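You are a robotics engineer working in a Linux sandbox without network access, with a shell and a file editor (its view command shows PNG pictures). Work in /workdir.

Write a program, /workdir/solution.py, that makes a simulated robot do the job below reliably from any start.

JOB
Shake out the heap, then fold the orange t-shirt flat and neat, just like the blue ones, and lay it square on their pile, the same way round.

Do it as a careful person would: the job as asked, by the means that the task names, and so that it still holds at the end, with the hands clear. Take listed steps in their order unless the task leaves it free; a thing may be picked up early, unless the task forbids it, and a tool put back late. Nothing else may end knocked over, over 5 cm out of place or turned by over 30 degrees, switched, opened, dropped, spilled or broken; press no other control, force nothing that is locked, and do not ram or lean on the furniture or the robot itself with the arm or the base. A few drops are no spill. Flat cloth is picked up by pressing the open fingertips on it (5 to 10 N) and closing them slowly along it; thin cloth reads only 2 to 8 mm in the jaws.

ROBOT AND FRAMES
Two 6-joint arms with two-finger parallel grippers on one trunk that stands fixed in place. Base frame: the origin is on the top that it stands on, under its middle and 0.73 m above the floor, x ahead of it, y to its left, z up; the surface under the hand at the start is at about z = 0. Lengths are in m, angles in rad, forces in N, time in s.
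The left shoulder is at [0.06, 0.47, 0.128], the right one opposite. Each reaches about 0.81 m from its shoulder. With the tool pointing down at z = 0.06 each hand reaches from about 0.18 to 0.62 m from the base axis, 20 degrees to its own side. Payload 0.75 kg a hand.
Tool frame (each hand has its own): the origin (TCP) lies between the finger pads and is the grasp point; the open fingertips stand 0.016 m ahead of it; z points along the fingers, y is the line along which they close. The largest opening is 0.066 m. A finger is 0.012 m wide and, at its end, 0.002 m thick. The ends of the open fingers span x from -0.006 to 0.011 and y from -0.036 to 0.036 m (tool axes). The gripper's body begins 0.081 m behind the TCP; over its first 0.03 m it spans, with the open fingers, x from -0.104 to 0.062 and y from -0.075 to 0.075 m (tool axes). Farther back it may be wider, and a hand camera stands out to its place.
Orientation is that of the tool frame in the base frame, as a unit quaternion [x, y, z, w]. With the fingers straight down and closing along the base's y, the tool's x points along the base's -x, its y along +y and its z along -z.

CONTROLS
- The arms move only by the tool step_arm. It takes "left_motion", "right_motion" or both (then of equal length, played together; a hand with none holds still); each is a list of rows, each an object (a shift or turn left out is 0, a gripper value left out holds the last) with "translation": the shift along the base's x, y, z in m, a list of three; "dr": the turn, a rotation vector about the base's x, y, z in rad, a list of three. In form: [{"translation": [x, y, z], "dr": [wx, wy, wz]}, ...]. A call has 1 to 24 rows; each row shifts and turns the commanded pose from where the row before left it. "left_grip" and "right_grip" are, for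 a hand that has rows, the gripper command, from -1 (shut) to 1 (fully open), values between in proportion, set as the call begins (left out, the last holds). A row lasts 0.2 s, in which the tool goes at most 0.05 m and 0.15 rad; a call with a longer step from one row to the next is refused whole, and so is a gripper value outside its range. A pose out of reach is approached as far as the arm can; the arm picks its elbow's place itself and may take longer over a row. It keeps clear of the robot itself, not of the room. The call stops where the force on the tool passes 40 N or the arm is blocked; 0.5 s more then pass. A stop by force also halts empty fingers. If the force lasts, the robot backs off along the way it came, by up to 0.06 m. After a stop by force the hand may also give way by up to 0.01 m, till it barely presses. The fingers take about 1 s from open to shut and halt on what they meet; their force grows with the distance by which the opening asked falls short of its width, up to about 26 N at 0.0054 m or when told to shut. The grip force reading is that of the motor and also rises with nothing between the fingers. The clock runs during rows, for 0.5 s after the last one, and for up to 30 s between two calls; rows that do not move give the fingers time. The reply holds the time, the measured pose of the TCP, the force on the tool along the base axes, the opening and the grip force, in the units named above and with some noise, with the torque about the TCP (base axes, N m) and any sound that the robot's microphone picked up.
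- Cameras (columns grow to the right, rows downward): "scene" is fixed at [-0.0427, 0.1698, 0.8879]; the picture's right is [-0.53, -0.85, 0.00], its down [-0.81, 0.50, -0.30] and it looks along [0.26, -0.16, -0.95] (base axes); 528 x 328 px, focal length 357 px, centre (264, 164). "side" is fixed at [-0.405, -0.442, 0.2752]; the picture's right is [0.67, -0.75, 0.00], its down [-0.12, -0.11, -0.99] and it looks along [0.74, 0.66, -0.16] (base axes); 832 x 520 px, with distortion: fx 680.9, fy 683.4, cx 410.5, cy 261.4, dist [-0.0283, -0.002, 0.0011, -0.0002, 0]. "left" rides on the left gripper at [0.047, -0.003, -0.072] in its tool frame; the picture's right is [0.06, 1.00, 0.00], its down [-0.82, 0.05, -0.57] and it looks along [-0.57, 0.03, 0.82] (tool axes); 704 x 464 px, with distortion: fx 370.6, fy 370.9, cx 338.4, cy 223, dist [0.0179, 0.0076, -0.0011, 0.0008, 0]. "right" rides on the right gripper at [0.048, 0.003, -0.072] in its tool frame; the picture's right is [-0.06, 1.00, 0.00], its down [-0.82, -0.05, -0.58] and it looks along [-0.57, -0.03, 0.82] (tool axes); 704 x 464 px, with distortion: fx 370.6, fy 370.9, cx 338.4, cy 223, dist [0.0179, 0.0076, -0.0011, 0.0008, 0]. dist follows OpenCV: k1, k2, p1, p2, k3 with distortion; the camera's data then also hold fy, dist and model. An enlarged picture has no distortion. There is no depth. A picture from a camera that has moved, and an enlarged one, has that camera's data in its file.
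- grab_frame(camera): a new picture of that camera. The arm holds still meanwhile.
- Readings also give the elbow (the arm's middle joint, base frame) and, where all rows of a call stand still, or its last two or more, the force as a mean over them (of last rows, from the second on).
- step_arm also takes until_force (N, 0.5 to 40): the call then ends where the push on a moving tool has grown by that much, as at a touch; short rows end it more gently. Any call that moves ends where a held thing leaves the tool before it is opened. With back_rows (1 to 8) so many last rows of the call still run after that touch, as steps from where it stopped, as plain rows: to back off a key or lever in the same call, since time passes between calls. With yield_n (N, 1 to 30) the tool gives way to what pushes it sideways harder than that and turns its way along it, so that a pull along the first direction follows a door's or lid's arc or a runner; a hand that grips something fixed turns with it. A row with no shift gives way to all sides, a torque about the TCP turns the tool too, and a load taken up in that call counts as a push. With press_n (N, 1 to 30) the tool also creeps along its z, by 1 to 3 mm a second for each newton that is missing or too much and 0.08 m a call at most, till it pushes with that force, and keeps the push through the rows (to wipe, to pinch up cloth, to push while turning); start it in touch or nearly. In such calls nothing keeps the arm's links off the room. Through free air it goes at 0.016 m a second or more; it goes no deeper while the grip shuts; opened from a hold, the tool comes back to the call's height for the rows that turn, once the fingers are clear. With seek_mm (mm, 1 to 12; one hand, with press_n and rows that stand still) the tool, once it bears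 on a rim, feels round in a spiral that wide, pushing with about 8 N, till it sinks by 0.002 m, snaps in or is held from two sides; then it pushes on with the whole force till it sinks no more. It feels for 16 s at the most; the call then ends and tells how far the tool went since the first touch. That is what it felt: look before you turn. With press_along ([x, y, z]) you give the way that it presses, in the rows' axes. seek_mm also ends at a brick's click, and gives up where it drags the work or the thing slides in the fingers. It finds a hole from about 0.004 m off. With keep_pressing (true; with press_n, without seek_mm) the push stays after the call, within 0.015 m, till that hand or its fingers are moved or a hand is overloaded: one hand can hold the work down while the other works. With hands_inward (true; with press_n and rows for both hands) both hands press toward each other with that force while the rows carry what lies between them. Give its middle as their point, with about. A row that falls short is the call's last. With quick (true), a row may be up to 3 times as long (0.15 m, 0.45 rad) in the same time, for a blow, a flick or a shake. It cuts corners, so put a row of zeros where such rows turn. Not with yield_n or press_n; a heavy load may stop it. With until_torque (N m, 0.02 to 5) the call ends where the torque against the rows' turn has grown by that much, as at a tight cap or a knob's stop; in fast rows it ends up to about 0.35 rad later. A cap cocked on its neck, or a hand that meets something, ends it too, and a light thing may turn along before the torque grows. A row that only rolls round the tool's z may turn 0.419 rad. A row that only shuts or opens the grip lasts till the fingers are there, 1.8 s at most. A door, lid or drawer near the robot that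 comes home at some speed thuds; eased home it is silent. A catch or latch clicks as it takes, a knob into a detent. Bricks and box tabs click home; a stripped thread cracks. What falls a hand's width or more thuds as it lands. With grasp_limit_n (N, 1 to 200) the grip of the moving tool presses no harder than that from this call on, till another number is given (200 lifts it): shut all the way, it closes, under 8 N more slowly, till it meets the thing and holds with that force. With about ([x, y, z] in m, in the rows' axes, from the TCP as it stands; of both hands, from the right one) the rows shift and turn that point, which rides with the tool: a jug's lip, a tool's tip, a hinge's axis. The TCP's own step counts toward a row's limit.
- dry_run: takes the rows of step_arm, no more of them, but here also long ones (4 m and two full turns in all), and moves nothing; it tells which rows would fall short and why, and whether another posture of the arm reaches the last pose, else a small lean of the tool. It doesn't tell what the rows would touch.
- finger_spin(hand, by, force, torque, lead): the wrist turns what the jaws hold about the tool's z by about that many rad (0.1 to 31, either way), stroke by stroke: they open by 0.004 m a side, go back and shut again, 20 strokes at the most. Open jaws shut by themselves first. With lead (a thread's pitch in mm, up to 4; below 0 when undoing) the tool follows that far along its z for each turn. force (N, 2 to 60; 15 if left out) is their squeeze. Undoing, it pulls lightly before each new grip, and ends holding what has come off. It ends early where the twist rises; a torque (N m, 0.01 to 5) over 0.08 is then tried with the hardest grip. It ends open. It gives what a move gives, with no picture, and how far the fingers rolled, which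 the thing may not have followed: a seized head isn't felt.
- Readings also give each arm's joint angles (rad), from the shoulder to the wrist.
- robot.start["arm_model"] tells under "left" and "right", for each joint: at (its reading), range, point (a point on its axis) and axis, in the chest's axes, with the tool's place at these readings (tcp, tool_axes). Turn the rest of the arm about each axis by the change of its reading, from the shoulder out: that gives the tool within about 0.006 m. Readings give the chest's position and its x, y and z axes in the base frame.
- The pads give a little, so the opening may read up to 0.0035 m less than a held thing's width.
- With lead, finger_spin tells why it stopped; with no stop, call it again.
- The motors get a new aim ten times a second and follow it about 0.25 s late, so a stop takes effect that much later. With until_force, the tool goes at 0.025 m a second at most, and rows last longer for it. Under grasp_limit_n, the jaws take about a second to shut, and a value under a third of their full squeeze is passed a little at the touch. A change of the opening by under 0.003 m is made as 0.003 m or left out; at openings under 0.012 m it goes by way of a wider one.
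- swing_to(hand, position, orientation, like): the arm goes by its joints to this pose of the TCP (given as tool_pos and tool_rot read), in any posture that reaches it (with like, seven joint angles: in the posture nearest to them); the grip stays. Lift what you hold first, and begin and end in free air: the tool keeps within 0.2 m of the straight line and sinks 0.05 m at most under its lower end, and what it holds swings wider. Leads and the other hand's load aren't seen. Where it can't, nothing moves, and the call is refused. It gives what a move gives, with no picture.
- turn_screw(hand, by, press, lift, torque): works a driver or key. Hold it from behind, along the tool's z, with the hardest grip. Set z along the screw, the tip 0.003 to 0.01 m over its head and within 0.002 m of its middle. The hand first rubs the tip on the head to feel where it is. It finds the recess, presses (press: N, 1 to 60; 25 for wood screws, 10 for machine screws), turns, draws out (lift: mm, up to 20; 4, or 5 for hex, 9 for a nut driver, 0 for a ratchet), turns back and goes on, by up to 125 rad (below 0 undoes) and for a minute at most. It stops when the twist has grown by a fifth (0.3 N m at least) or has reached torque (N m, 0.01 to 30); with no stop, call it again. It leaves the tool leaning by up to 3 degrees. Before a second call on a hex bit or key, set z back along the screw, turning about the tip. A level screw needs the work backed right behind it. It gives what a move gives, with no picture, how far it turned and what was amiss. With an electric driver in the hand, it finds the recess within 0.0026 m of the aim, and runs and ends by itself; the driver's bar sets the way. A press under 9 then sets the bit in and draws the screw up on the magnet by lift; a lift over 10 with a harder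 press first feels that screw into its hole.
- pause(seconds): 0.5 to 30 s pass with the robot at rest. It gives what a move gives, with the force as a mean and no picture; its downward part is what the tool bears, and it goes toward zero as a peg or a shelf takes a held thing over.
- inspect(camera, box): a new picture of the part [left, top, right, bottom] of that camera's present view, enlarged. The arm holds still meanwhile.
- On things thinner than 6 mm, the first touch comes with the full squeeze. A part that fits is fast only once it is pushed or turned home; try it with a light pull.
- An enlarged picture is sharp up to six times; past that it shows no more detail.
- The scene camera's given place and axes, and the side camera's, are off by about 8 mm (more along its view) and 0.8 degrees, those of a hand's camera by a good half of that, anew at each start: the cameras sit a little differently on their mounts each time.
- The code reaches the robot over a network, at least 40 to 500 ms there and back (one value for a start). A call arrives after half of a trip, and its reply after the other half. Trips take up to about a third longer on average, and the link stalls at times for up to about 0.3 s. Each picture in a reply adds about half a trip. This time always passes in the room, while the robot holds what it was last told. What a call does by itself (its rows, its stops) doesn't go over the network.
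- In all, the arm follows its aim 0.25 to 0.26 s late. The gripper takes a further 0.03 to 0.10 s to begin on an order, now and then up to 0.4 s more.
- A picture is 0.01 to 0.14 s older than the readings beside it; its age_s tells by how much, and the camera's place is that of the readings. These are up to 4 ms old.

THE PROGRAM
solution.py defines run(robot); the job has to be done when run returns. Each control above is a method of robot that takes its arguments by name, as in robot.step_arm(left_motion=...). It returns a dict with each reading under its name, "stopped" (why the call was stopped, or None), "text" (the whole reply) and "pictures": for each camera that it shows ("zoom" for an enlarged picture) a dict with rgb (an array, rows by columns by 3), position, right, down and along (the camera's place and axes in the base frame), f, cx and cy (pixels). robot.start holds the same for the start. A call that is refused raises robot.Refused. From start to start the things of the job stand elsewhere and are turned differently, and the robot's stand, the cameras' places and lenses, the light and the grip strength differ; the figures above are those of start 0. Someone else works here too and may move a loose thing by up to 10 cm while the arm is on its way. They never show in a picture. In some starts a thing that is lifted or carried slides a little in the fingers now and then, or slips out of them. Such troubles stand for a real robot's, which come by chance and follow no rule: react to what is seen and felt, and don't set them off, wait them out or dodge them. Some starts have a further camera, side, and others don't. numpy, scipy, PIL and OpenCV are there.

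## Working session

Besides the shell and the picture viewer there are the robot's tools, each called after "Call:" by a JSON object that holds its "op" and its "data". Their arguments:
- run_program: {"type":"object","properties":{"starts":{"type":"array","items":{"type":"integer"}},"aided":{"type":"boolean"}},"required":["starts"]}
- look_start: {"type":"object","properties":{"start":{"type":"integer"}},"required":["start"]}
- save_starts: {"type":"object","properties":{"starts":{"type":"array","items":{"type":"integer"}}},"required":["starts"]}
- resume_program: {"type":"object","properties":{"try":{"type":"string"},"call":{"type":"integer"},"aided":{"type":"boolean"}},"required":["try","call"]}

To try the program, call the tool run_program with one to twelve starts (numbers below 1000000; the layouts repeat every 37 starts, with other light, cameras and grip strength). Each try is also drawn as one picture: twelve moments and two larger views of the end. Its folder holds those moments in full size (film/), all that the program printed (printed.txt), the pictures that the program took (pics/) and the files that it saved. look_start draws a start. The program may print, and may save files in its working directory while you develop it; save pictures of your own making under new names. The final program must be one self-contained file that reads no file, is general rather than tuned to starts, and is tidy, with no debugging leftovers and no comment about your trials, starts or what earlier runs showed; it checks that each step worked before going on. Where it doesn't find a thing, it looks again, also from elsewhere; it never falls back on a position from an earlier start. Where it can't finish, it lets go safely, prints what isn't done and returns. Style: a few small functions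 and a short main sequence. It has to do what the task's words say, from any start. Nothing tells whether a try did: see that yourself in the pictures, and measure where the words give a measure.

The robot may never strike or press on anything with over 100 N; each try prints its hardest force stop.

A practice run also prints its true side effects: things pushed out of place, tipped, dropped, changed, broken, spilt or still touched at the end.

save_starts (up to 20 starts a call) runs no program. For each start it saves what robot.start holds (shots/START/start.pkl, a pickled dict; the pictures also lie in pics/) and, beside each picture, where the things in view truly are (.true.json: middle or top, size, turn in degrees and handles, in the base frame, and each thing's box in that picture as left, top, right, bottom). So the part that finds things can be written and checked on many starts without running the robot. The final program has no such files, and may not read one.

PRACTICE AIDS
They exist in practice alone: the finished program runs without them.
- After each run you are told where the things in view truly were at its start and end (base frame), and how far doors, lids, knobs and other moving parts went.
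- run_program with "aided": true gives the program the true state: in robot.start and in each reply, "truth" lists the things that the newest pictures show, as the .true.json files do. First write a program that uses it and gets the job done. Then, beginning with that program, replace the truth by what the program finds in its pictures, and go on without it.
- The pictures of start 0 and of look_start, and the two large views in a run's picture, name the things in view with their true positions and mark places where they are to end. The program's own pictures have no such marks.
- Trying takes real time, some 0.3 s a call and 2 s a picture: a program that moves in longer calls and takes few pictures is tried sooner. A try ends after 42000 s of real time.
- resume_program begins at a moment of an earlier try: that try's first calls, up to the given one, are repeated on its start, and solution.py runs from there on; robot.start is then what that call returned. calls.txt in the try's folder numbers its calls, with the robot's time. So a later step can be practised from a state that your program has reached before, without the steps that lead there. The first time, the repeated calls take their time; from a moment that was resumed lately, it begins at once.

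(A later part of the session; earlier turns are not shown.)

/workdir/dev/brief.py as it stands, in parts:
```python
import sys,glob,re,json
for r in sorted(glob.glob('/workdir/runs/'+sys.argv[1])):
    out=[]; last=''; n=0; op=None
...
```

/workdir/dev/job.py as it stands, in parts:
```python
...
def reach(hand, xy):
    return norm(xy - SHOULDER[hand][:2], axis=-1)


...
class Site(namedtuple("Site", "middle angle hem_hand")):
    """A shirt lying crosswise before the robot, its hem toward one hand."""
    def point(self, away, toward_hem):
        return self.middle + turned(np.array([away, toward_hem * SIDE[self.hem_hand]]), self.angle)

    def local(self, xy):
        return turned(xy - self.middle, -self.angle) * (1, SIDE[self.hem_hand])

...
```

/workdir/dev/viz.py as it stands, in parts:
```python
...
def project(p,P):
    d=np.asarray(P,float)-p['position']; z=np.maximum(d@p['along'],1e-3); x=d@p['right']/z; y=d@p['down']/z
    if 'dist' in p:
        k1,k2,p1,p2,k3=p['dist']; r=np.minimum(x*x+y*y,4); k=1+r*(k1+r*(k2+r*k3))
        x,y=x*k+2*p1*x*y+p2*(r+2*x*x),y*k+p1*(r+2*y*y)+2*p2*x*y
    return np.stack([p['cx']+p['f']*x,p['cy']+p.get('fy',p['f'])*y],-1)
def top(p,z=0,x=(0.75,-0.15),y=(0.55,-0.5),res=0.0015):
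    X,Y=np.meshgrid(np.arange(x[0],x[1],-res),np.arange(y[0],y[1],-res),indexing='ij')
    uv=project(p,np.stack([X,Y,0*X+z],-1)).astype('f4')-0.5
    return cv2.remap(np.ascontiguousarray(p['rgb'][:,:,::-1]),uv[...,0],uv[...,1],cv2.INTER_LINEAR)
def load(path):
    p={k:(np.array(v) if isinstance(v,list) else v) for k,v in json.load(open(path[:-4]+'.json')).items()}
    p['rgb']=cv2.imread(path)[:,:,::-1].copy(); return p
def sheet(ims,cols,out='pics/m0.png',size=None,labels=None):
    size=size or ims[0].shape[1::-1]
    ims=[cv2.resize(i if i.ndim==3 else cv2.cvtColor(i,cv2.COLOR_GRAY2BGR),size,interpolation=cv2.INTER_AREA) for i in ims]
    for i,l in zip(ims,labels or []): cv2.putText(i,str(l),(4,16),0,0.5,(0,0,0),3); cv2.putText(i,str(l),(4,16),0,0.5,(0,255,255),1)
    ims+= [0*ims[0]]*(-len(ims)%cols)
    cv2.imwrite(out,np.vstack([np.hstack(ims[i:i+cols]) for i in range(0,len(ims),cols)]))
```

```bash
cd /workdir && cat > dev/end.py <<'E'
"""end.py 'RUN,RUN': the last scene pictures (as maps) and side pictures of each run"""
import sys; sys.path.insert(0,'/workdir/dev')
from viz import *
ims=[];L=[]
for r in sys.argv[1].split(','):
    sc=sorted(glob.glob(f'/workdir/keep/{r}/*_scene.png')); si=sorted(glob.glob(f'/workdir/keep/{r}/*_side.png'))
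    for f in [sc[-5],sc[-3],sc[-2]]:
        im=top(load(f),z=0.01,x=(0.9,-0.2),y=(0.6,-0.5),res=0.001).astype(int)
        m=(im[...,2]>1.7*im[...,0])&(im[...,2]>1.3*im[...,1])&(im[...,2]>90); m[850:]=0
        i,j=[int(np.median(k)) for k in np.nonzero(m)]; w=280 if f==sc[-5] else 180
        ims.append(im[max(0,i-w*3//4):i+w*3//4,max(0,j-w):j+w].astype('u1')); L.append(r.split('start')[1]+':'+os.path.basename(f)[:3])
    P=json.load(open('/workdir/dev/piles.json'))[str(int(r.split('start')[1])%37)]
    for f,z in zip(si[-3:],(0.2,0.07,0.07)):
        p=load(f); u,v=project(p,[P[0],P[1],z]).astype(int)
        ims.append(cv2.resize(p['rgb'][max(0,v-82):v+83,max(0,u-110):u+110,::-1],(440,330),interpolation=cv2.INTER_CUBIC)); L.append(os.path.basename(f)[:3])
sheet(ims,6,'/workdir/pics/m0.png',size=(328,246),labels=L)
E
python3 dev/end.py 041_start3,041_start2,041_start10,041_start15,041_start7,041_start18
```

```text
Traceback (most recent call last):
  File "/workdir/dev/end.py", line 15, in <module>
    ims.append(cv2.resize(p['rgb'][max(0,v-82):v+83,max(0,u-110):u+110,::-1],(440,330),interpolation=cv2.INTER_CUBIC)); L.append(os.path.basename(f)[:3])
               ~~~~~~~~~~^^^^^^^^^^^^^^^^^^^^^^^^^^^^^^^^^^^^^^^^^^^^^^^^^^^^^^^^^^^^^^^^^^^^^^^^^^^^^^^^^^^^^^^^^^^^
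cv2.error: OpenCV(4.12.0) /io/opencv/modules/imgproc/src/resize.cpp:4208: error: (-215:Assertion failed) !ssize.empty() in function 'resize'
```

View /workdir/pics/m0.png

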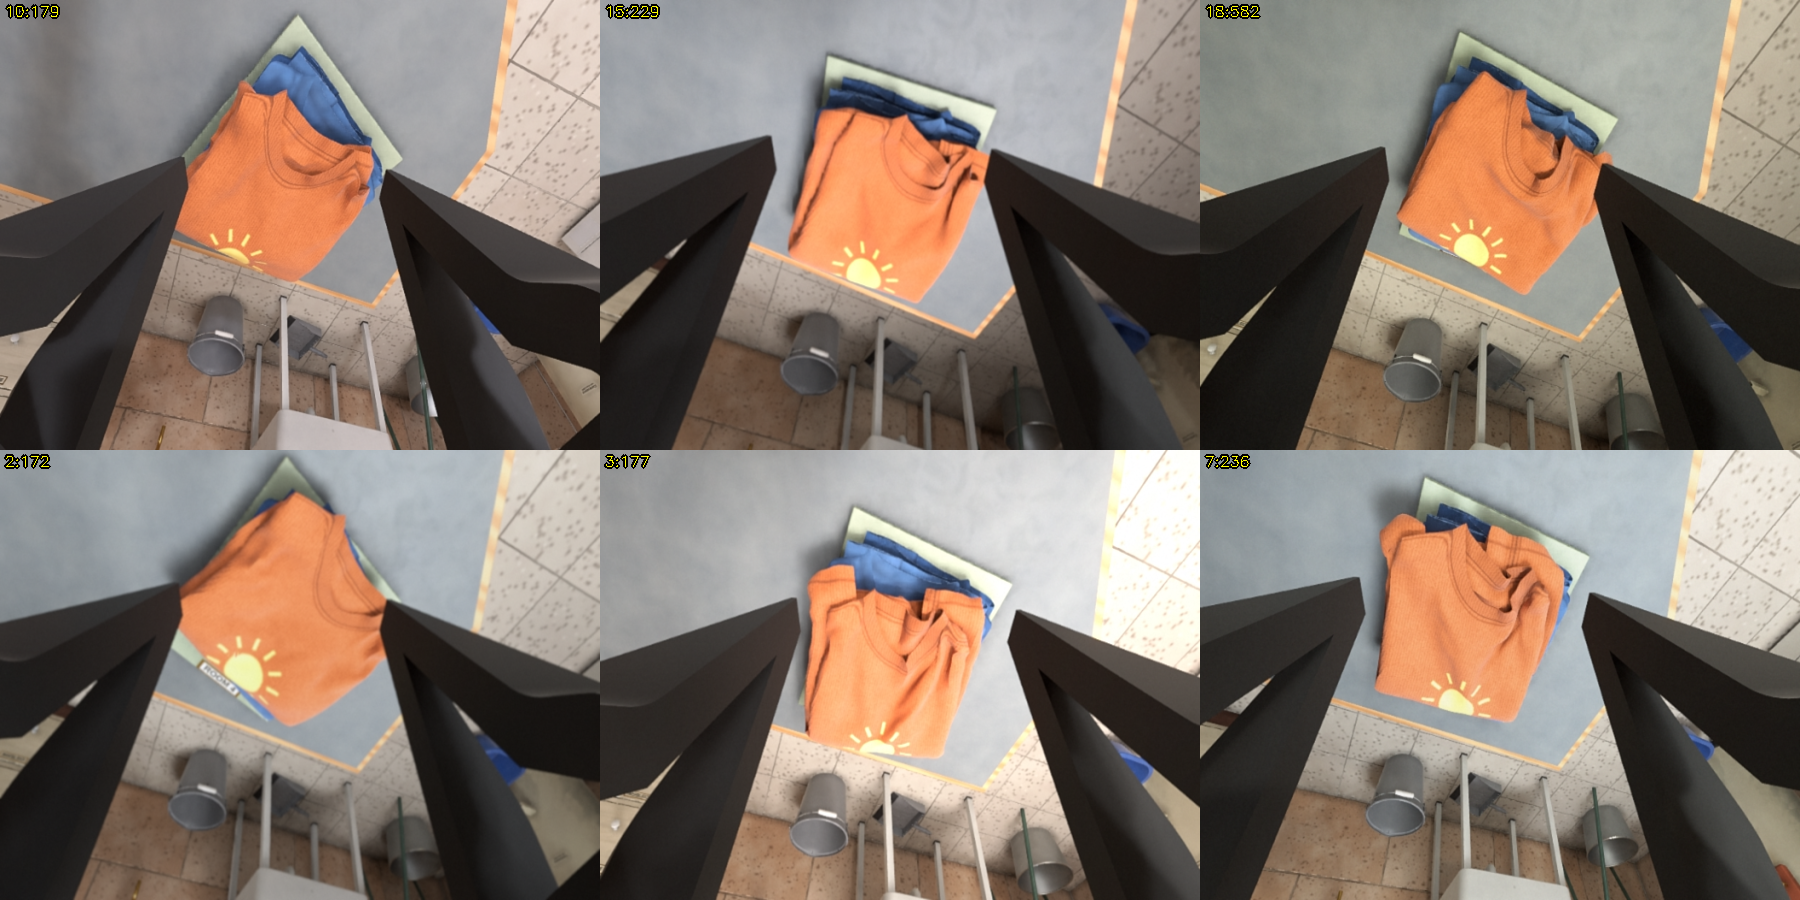

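```bash
cd /workdir && rm pics/m0.png; for s in 3 2 10 15 7 18; do python3 -c "
import json;d=json.load(open('keep/041_start$s/000_side.json'));print(d['position'],d['along'])"; done; sed -i 's/p=load(f); u,v=project(p,\[P\[0\],P\[1\],z\]).astype(int)/p=load(f); u,v=np.clip(project(p,[P[0],P[1],z]),(110,82),np.array(p["rgb"].shape[1::-1])-(110,83)).astype(int)/' dev/end.py;  python3 dev/end.py 041_start3,041_start2,041_start10,041_start15,041_start7,041_start18
```

```text
[0.9598, 0.1957, 0.3752] [-0.9666, 0.0005, -0.2563]
[-0.109, -0.5243, 0.4085] [0.3179, 0.8761, -0.3626]
[-0.2556, -0.4793, 0.2927] [0.5576, 0.8094, -0.1843]
[0.9394, 0.376, 0.4075] [-0.9241, -0.2614, -0.2787]
[-0.1782, -0.5104, 0.3663] [0.4324, 0.8521, -0.295]
[0.8397, 0.4265, 0.3489] [-0.8813, -0.4143, -0.2273]
```

View /workdir/pics/m0.png

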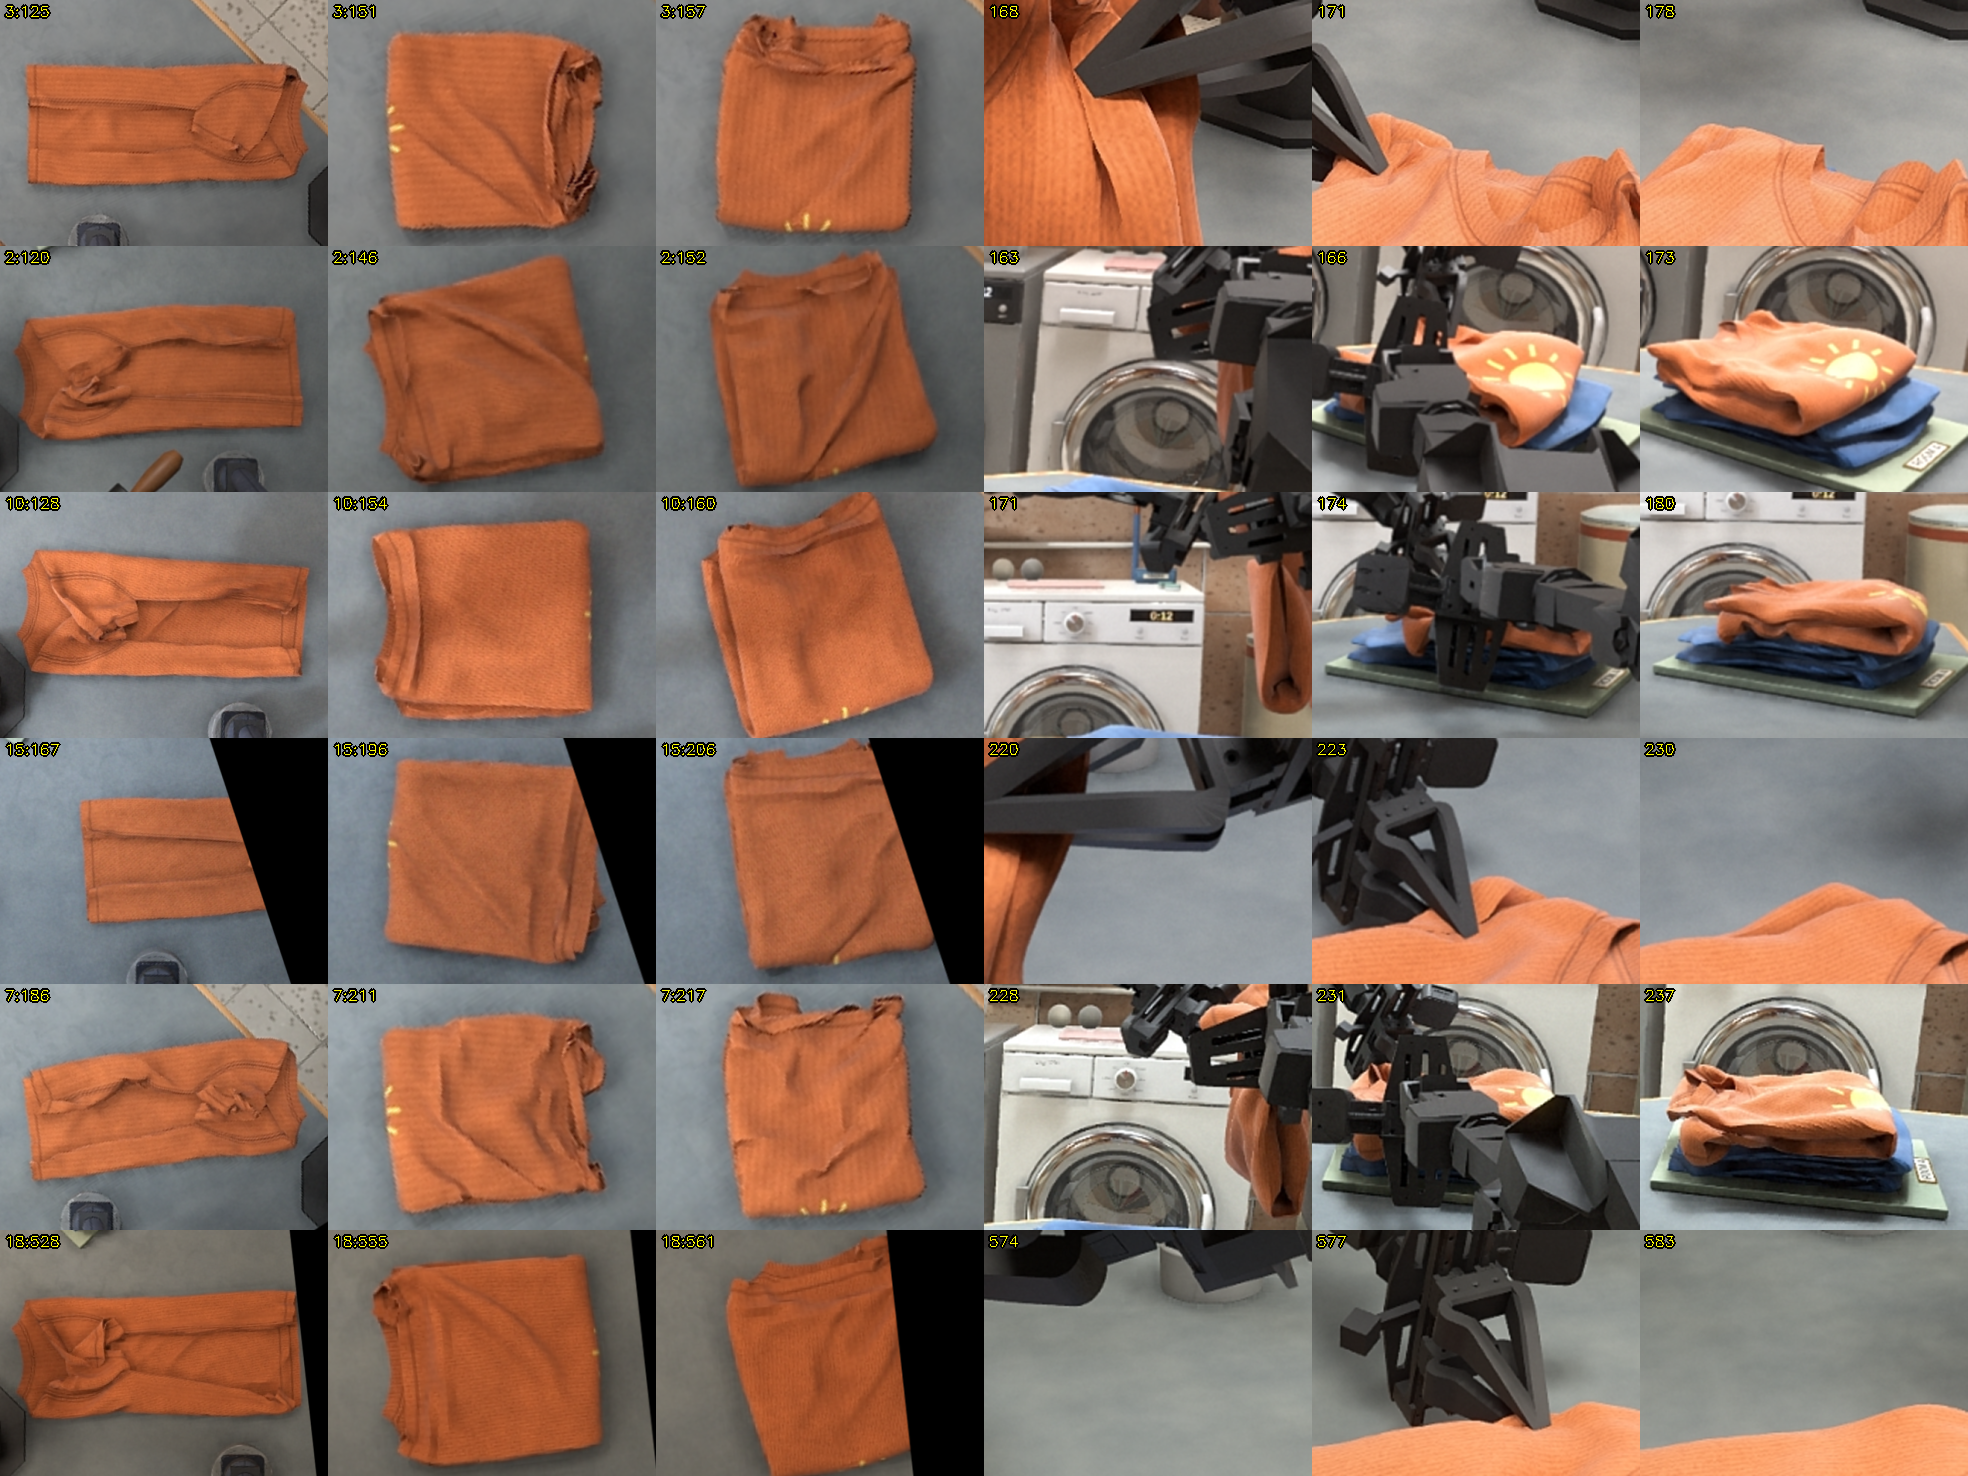

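```bash
cd /workdir && python3 - <<'E'
import sys; sys.path.insert(0,'/workdir/dev')
from viz import *
ims=[];L=[]
for r in '3 15 18 7'.split():
    for f in sorted(glob.glob(f'/workdir/keep/041_start{r}/*_side.png'))[-4:]:
        ims.append(cv2.imread(f));L.append(r+':'+os.path.basename(f)[:3])
sheet(ims,4,'/workdir/pics/m0.png',size=(496,310),labels=L)
E
sed -n 317,350p runs/041_start15/log.txt >/dev/null; grep -A32 "^packet" runs/041_start15/log.txt | grep -v TRUTH | cut -c1-260
```

```text
packet [ 0.222 -0.079] 1.695 [0.214 0.243] fill 0.89
181 step_arm left=16 right=16 left_grip=0.36 right_grip=0.36 quick=True w=3337 t=317.8 L[0.2766, 0.0966, 0.0885] F[1.7, -0.4, 3.7] q=2.6 n=0 g=0.045 R[0.2675, -0.2357, 0.0951] F[1.5, -0.6, 4.1] q=-0.4 n=0 g=0.0447
182 step_arm left=1 right=1 w=3338 t=318.6 L[0.2535, 0.0643, 0.0672] F[-5.5, 6.4, 2.7] q=2.6 n=0 g=0.045 R[0.2631, -0.2024, 0.0665] F[-6.1, -4.6, 2.8] q=-0.5 n=0 g=0.0447
183 step_arm left=7 right=7 press_n=6 w=3340 t=320.6 L[0.2552, 0.0602, 0.0205] F[1.6, 2.3, 7.1] q=2.4 n=0 g=0.0445 R[0.2682, -0.1974, 0.0302] F[-3.3, -5.0, 11.2] q=-0.7 n=0 g=0.0441
184 step_arm left=16 right=16 press_n=3 w=3376 t=324.3 L[0.2623, 0.0128, 0.0209] F[-3.9, 9.8, 5.8] q=2.5 n=0 g=0.0447 R[0.2593, -0.1493, 0.0303] F[-6.6, -9.3, 4.6] q=-0.4 n=0 g=0.0447
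185 step_arm left=5 right=5 left_grip=-1.0 right_grip=-1.0 w=3410 t=326.3 L[0.2593, 0.0113, 0.0182] F[-5.9, 5.6, 4.0] q=2.5 n=33 g=0.0073 R[0.2574, -0.1481, 0.0288] F[-3.8, -5.2, 2.9] q=-0.4 n=34 g=0.0058
span 0.139 0.168
186 grab_frame camera=side w=3412
187 step_arm left=24 right=24 w=3507 t=331.7 L[0.6228, 0.2064, 0.2806] F[0.2, -1.3, 3.8] q=1.4 n=33 g=0.0072 R[0.5411, 0.0585, 0.2709] F[-7.4, -7.0, -2.0] q=-0.7 n=32 g=0.0054
188 step_arm left=3 right=3 w=3532 t=333.1 L[0.6933, 0.2347, 0.273] F[-4.5, -1.9, 2.1] q=1.2 n=33 g=0.007 R[0.5973, 0.0938, 0.2589] F[-17.7, -12.1, -1.8] q=-0.3 n=34 g=0.0053
189 step_arm left=2 right=2 w=3553 t=334.1 L[0.696, 0.2403, 0.2773] F[-23.8, -1.2, -4.2] q=1.2 n=33 g=0.007 R[0.5998, 0.0966, 0.2704] F[-14.8, -11.8, -3.2] q=-0.3 n=33 g=0.0053
off [array([ 0.   , -0.003,  0.001]), array([-0.001,  0.002,  0.001])]
190 grab_frame camera=side w=3555
191 step_arm left=13 right=13 w=3629 t=337.4 L[0.5636, 0.3409, 0.0671] F[13.8, -1.3, -3.3] q=-0.4 n=33 g=0.007 R[0.4739, 0.1976, 0.0738] F[-9.8, -14.7, 3.7] q=-1.7 n=33 g=0.0053
192 step_arm left=2 right=2 w=3643 t=338.1 L[0.5664, 0.3417, 0.0784] F[-0.3, -2.7, -5.7] q=-0.4 n=33 g=0.007 R[0.4755, 0.2009, 0.0779] F[-13.0, -19.5, 2.3] q=-1.7 n=33 g=0.0053 !! right hand out of reach, approached as far as the arm can: row 1 (row 1: joint 2
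off [array([-0.001,  0.   , -0.005]), array([-0.003, -0.001, -0.002])]
193 grab_frame camera=side w=3645
194 step_arm left=6 right=6 left_grip=-0.33 right_grip=-0.33 w=3670 t=340.1 L[0.6048, 0.3935, 0.1164] F[-16.0, -3.0, -0.2] q=-0.3 n=0 g=0.0221 R[0.4403, 0.1528, 0.0847] F[8.4, 11.9, -4.4] q=-1.6 n=0 g=0.0223
195 step_arm left=15 right=15 left_grip=0.06 right_grip=0.06 quick=True w=3674 t=343.8 L[0.2866, 0.4279, 0.2047] F[8.8, 0.3, 1.9] q=-0.0 n=0 g=0.0349 R[0.2746, -0.4166, 0.196] F[8.7, 1.5, 3.4] q=-0.0 n=0 g=0.0352
```

View /workdir/pics/m0.png

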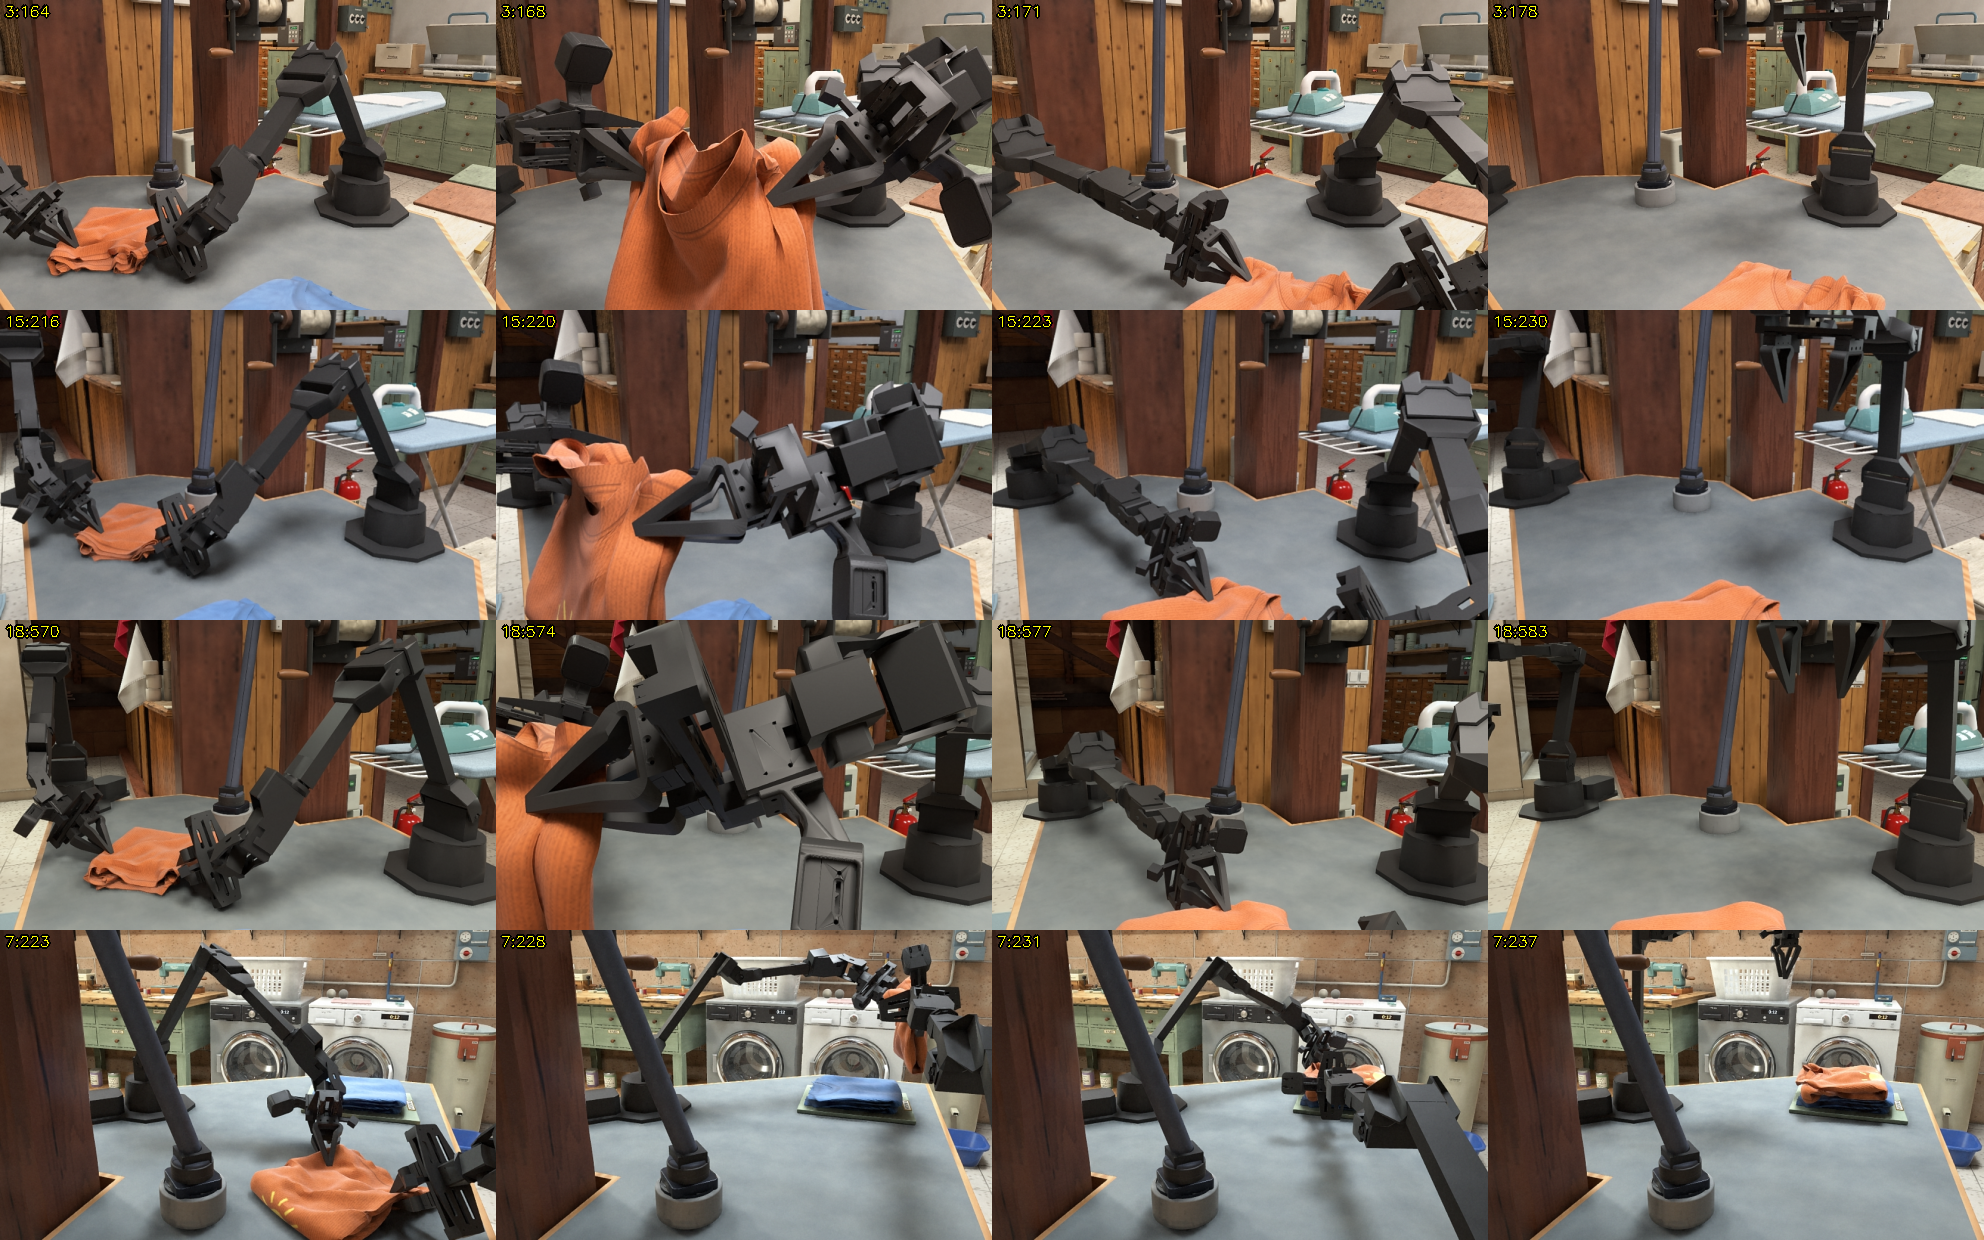

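```bash
cd /workdir && ls -t dev | head -70 | tr '\n' ' '; echo; ls runs | tr '\n' ' ' | cut -c1-1500; echo; grep TRUTH runs/041_start3/log.txt | tail -1; python3 -c "
import json,glob
for t in json.load(open(glob.glob('shots/3/pics/*scene*.true.json')[0])):
    print(t)
" | cut -c1-600; python3 - <<'E'
import json,numpy as np,sys
sys.path.insert(0,'dev')
from job import *
P=json.load(open('dev/piles.json'))
o=[]
for k,(x,y,a) in P.items():
    p=Site(np.array([x,y]),a,'right'); o.append((round(float(reach('right',p.point(-0.085,-0.05))),3),k,round(np.degrees(a)),round(float(reach('left',p.point(0.085,-0.05))),2)))
print(sorted(o))
E
```

```text
end.py seq.py z.py keep __pycache__ batch.py job.py fake.py job_v12_040.py fits.py brief.py exp1.py job_v11_039.py job_v10_037.py last job_v9_032.py job_v8_031.py tt.py pv.py job_v7_dprime.py job_v6_pins.py job_v5_open2.py job_v4_foldside.py tr.py job_v3.py job_v2_openhang.py spy.py ed.py lg resume.py job_v1_foldhang.py piles.json shape.py core.py strip.py viz.py 
004_start22 005_start0 005_start12 005_start16 005_start26 005_start3 005_start5 006_start12 006_start15 006_start22 006_start3 006_start6 006_start9 007_start0 007_start12 007_start15 007_start19 007_start22 007_start24 007_start3 007_start31 007_start4 007_start5 007_start6 007_start9 008_start0 008_start12 008_start15 008_start19 008_start22 008_start24 008_start3 008_start4 008_start6 008_start9 009_start0 010_start0 011_start0 012_start0 013_start0 014_start0 015_start0 016_start0 017_start0 018_start0 019_start22 020_start0 021_start0 022_start0 023_start0 024_start0 025_start0 026_start0 027_start0 028_start0 029_start0 029_start1 029_start10 029_start12 029_start15 029_start2 029_start23 029_start26 029_start3 029_start31 029_start5 029_start9 030_start0 031_start12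 031_start13 031_start15 031_start16 031_start19 031_start22 031_start23 031_start3 031_start4 031_start5 031_start6 031_start9 032_start4 033_start4 034_start4 035_start4 036_start4 037_start4 038_start23 039_start23 040_start0 040_start1 040_start10 040_start15 040_start16 040_start2 040_start22 040_start3 040_start5 040_start6 040_start7 040_start8 041_start0 041_start10 041_start15 041_start16 041_start18 041_start2 041_start20 041_start24 041_start26 041_start3 041_start5 041_start7 

   TRUTH {"centre": [0.574, 0.238, 0.067], "corners": [[0.42, 0.209, 0.059], [0.592, 0.098, 0.064], [0.707, 0.274, 0.064], [0.515, 0.384, 0.063]], "top_z": 0.096, "own_corners": [[0.426, 0.25, 0.055], [0.487, 0.339, 0.063], [0.552, 0.203, 0.058], [0.622, 0.244, 0.074]], "lies_open": 0.27, "neck": [0.49, 0.303, 0.079]}
time_s
things
[(0.605, '9', 56, 0.45), (0.621, '31', 41, 0.48), (0.673, '0', 62, 0.48), (0.691, '1', 47, 0.49), (0.698, '19', 60, 0.49), (0.699, '17', 53, 0.49), (0.707, '4', 52, 0.5), (0.71, '25', 48, 0.5), (0.716, '12', 37, 0.52), (0.723, '24', 40, 0.5), (0.725, '30', 33, 0.53), (0.771, '26', 60, 0.51), (0.78, '16', 53, 0.51), (0.786, '27', 47, 0.53), (0.786, '6', 43, 0.55), (0.787, '15', 56, 0.53), (0.79, '23', 54, 0.54), (0.794, '8', 46, 0.54), (0.797, '22', 44, 0.53), (0.797, '29', 43, 0.55), (0.797, '33', 52, 0.52), (0.797, '35', 50, 0.54), (0.799, '7', 49, 0.53), (0.8, '14', 43, 0.54), (0.801, '18', 47, 0.53), (0.802, '28', 42, 0.55), (0.804, '32', 40, 0.55), (0.806, '11', 38, 0.56), (0.806, '13', 49, 0.53), (0.806, '3', 45, 0.53), (0.807, '36', 47, 0.55), (0.813, '20', 35, 0.57), (0.814, '34', 39, 0.57), (0.82, '5', 34, 0.55), (0.827, '21', 30, 0.57), (0.832, '2', 28, 0.56), (0.84, '10', 22, 0.59)]
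```

```bash
cd /workdir && python3 -c "
import json,glob
for t in json.load(open(glob.glob('shots/3/pics/*scene*.true.json')[0]))['things']:
    print(t)
" | cut -c1-500; cat > dev/judge.py <<'E'
"""judge.py 'GLOB': the orange shirt's last true rectangle against the top blue one's (cm)"""
import sys,json,glob; sys.path.insert(0,'/workdir/dev')
from job import *
P=json.load(open('/workdir/dev/piles.json'))
for r in sorted(sum([glob.glob('/workdir/runs/'+g) for g in sys.argv[1].split(',')],[])):
    n=int(r.split('start')[1])%37; x,y,yaw=P[str(n)]; pile=Site(np.array([x,y]),yaw,'right'); lines=open(r+'/log.txt').readlines()
    T=[json.loads(l.split('TRUTH')[1]) for l in lines if 'TRUTH' in l]; B=[json.loads(l.split('BLUE')[1]) for l in lines if 'BLUE' in l]
    if not T or norm(np.array(T[-1]['centre'][:2])-(x,y))>0.12: continue
    def edges(t):
        c=100*pile.local(np.array(t['corners'])[:,:2]); e=c[1]-c[0]; turn=(np.degrees(np.arctan2(-e[1],e[0]))+45)%90-45
        a=np.sort(c[:,0]); b=np.sort(c[:,1]); return np.array([a[:2].mean(),a[2:].mean(),b[:2].mean(),b[2:].mean()]),turn
    e,turn=edges(T[-1]); k=100*pile.local(np.array(T[-1]['neck'][:2]))
    s='%-14s near %5.1f far %5.1f collar %5.1f fold %5.1f turn %5.1f size %4.1f x %4.1f neck (%4.1f,%5.1f) top %.3f'%(r.split('/')[-1],*e,turn,e[1]-e[0],e[3]-e[2],k[0]-e[:2].mean(),k[1],T[-1]['top_z'])
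    if B: e,turn=edges(B[-1]); s+=' | blue %5.1f %5.1f %5.1f %5.1f %4.1f'%(*e,turn)
    print(s)
E
python3 dev/judge.py '041*,03[5-9]*'
```

```text
{'name': 'orange t-shirt', 'centre': [0.208, -0.038, 0.036], 'corners': [[0.155, -0.12, 0.01], [0.221, -0.164, 0.011], [0.283, 0.057, 0.006], [0.188, 0.086, 0.017]], 'top_z': 0.13, 'own_corners': [[0.257, -0.096, 0.002], [0.188, -0.05, 0.002], [0.271, 0.049, 0.001], [0.192, -0.134, 0.001]], 'lies_open': 0.17, 'neck': [0.184, 0.07, 0.001], 'box': [279, 148, 370, 217]}
{'name': 'folded blue t-shirt', 'centre': [0.555, 0.255, 0.043], 'size': [0.215, 0.244, 0.021], 'yaw': 45.0, 'tilt': 0, 'foot_top_z': [0.033, 0.053], 'box': [232, 0, 322, 77]}
{'name': 'folded blue t-shirt', 'centre': [0.555, 0.267, 0.022], 'size': [0.215, 0.244, 0.021], 'yaw': 43.0, 'tilt': 0, 'foot_top_z': [0.01, 0.034], 'box': [231, 19, 318, 79]}
{'name': 'guest laundry board', 'centre': [0.561, 0.256, 0.007], 'size': [0.22, 0.28, 0.013], 'yaw': 44.0, 'tilt': 0, 'foot_top_z': [0.0, 0.013], 'box': [225, 0, 333, 88]}
036_start4     near -12.4 far   6.7 collar -10.8 fold  10.5 turn  -0.7 size 19.1 x 21.4 neck (-0.6,-11.0) top 0.092
037_start4     near -11.0 far   8.2 collar  -9.6 fold  11.1 turn -10.3 size 19.2 x 20.7 neck ( 1.3, -9.9) top 0.092
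039_start23    near  -8.7 far  10.2 collar -12.2 fold  10.6 turn  -0.2 size 18.9 x 22.8 neck ( 0.3, -8.9) top 0.100
041_start10    near  -9.5 far   9.0 collar  -8.8 fold  10.6 turn  11.2 size 18.5 x 19.4 neck (-1.9, -8.5) top 0.098
041_start15    near -10.5 far   9.8 collar  -9.8 fold  10.1 turn  -8.4 size 20.3 x 19.9 neck ( 5.0, -9.4) top 0.092
041_start18    near  -8.3 far  11.2 collar -11.0 fold   8.6 turn  -8.8 size 19.4 x 19.6 neck ( 1.7,-10.1) top 0.102
041_start2     near -10.1 far  12.0 collar -12.1 fold   6.7 turn  -5.5 size 22.0 x 18.8 neck ( 1.7,-12.7) top 0.099
041_start20    near  -7.1 far  10.7 collar  -6.6 fold   7.6 turn  18.5 size 17.8 x 14.2 neck (-1.1,  1.1) top 0.145
041_start3     near -10.6 far   9.2 collar  -9.1 fold  11.6 turn  12.2 size 19.8 x 20.7 neck (-0.5, -8.0) top 0.096
041_start7     near -11.7 far   8.1 collar -10.9 fold   7.8 turn   5.4 size 19.8 x 18.7 neck ( 1.7,-10.4) top 0.096
```

```bash
cd /workdir && cat dev/fits.py; python3 dev/fits.py '041_start16,041_start26' 260 7
```

```text
"""fits.py RUNGLOB [width [cols [kinds]]]: each look with its logged fit drawn in, a start to a row"""
import sys,re; sys.path.insert(0,'/workdir/dev')
import viz,glob,json
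from job import *
W=int(sys.argv[2]) if len(sys.argv)>2 else 260; cols=int(sys.argv[3]) if len(sys.argv)>3 else 6; kinds=tuple((sys.argv[4] if len(sys.argv)>4 else 'fit,laid').split(','))
ims=[];L=[]
for r in sum([sorted(glob.glob('/workdir/runs/'+g)) for g in sys.argv[1].split(',')],[]):
    pics=[p for p in sorted(glob.glob(r.replace('runs','keep')+'/*_scene.png') or glob.glob(r+'/pics/*_scene.png'))]; lines=open(r+'/log.txt').readlines()
    k=len(pics)-sum('camera=scene' in l and 'grab' in l for l in lines)-1
    for l in lines:
        if 'grab_frame camera=scene' in l: k+=1; n=l.split()[0]
        if l.startswith(kinds):
            o=top_view(viz.load(pics[k]))[:,:,::-1].copy(); m=re.match(r'(fit|laid) (\[.*?\])',l)
            if m:
                for q in cells(placed(np.array(json.loads(m[2])),along(OUTLINE,0.02))): cv2.circle(o,(int(q[1]),int(q[0])),1,(0,255,0),-1)
            ims.append(o[170:470,130:470]); L.append(f"{r.split('start')[1]}#{n} {l.split()[0]} "+(' '.join(l.split(']')[1].split()[:3 if ' s ' in l else 1]) if m else ''))

viz.sheet(ims,cols,'/workdir/pics/m0.png',size=(W,W*300//340),labels=L)
```

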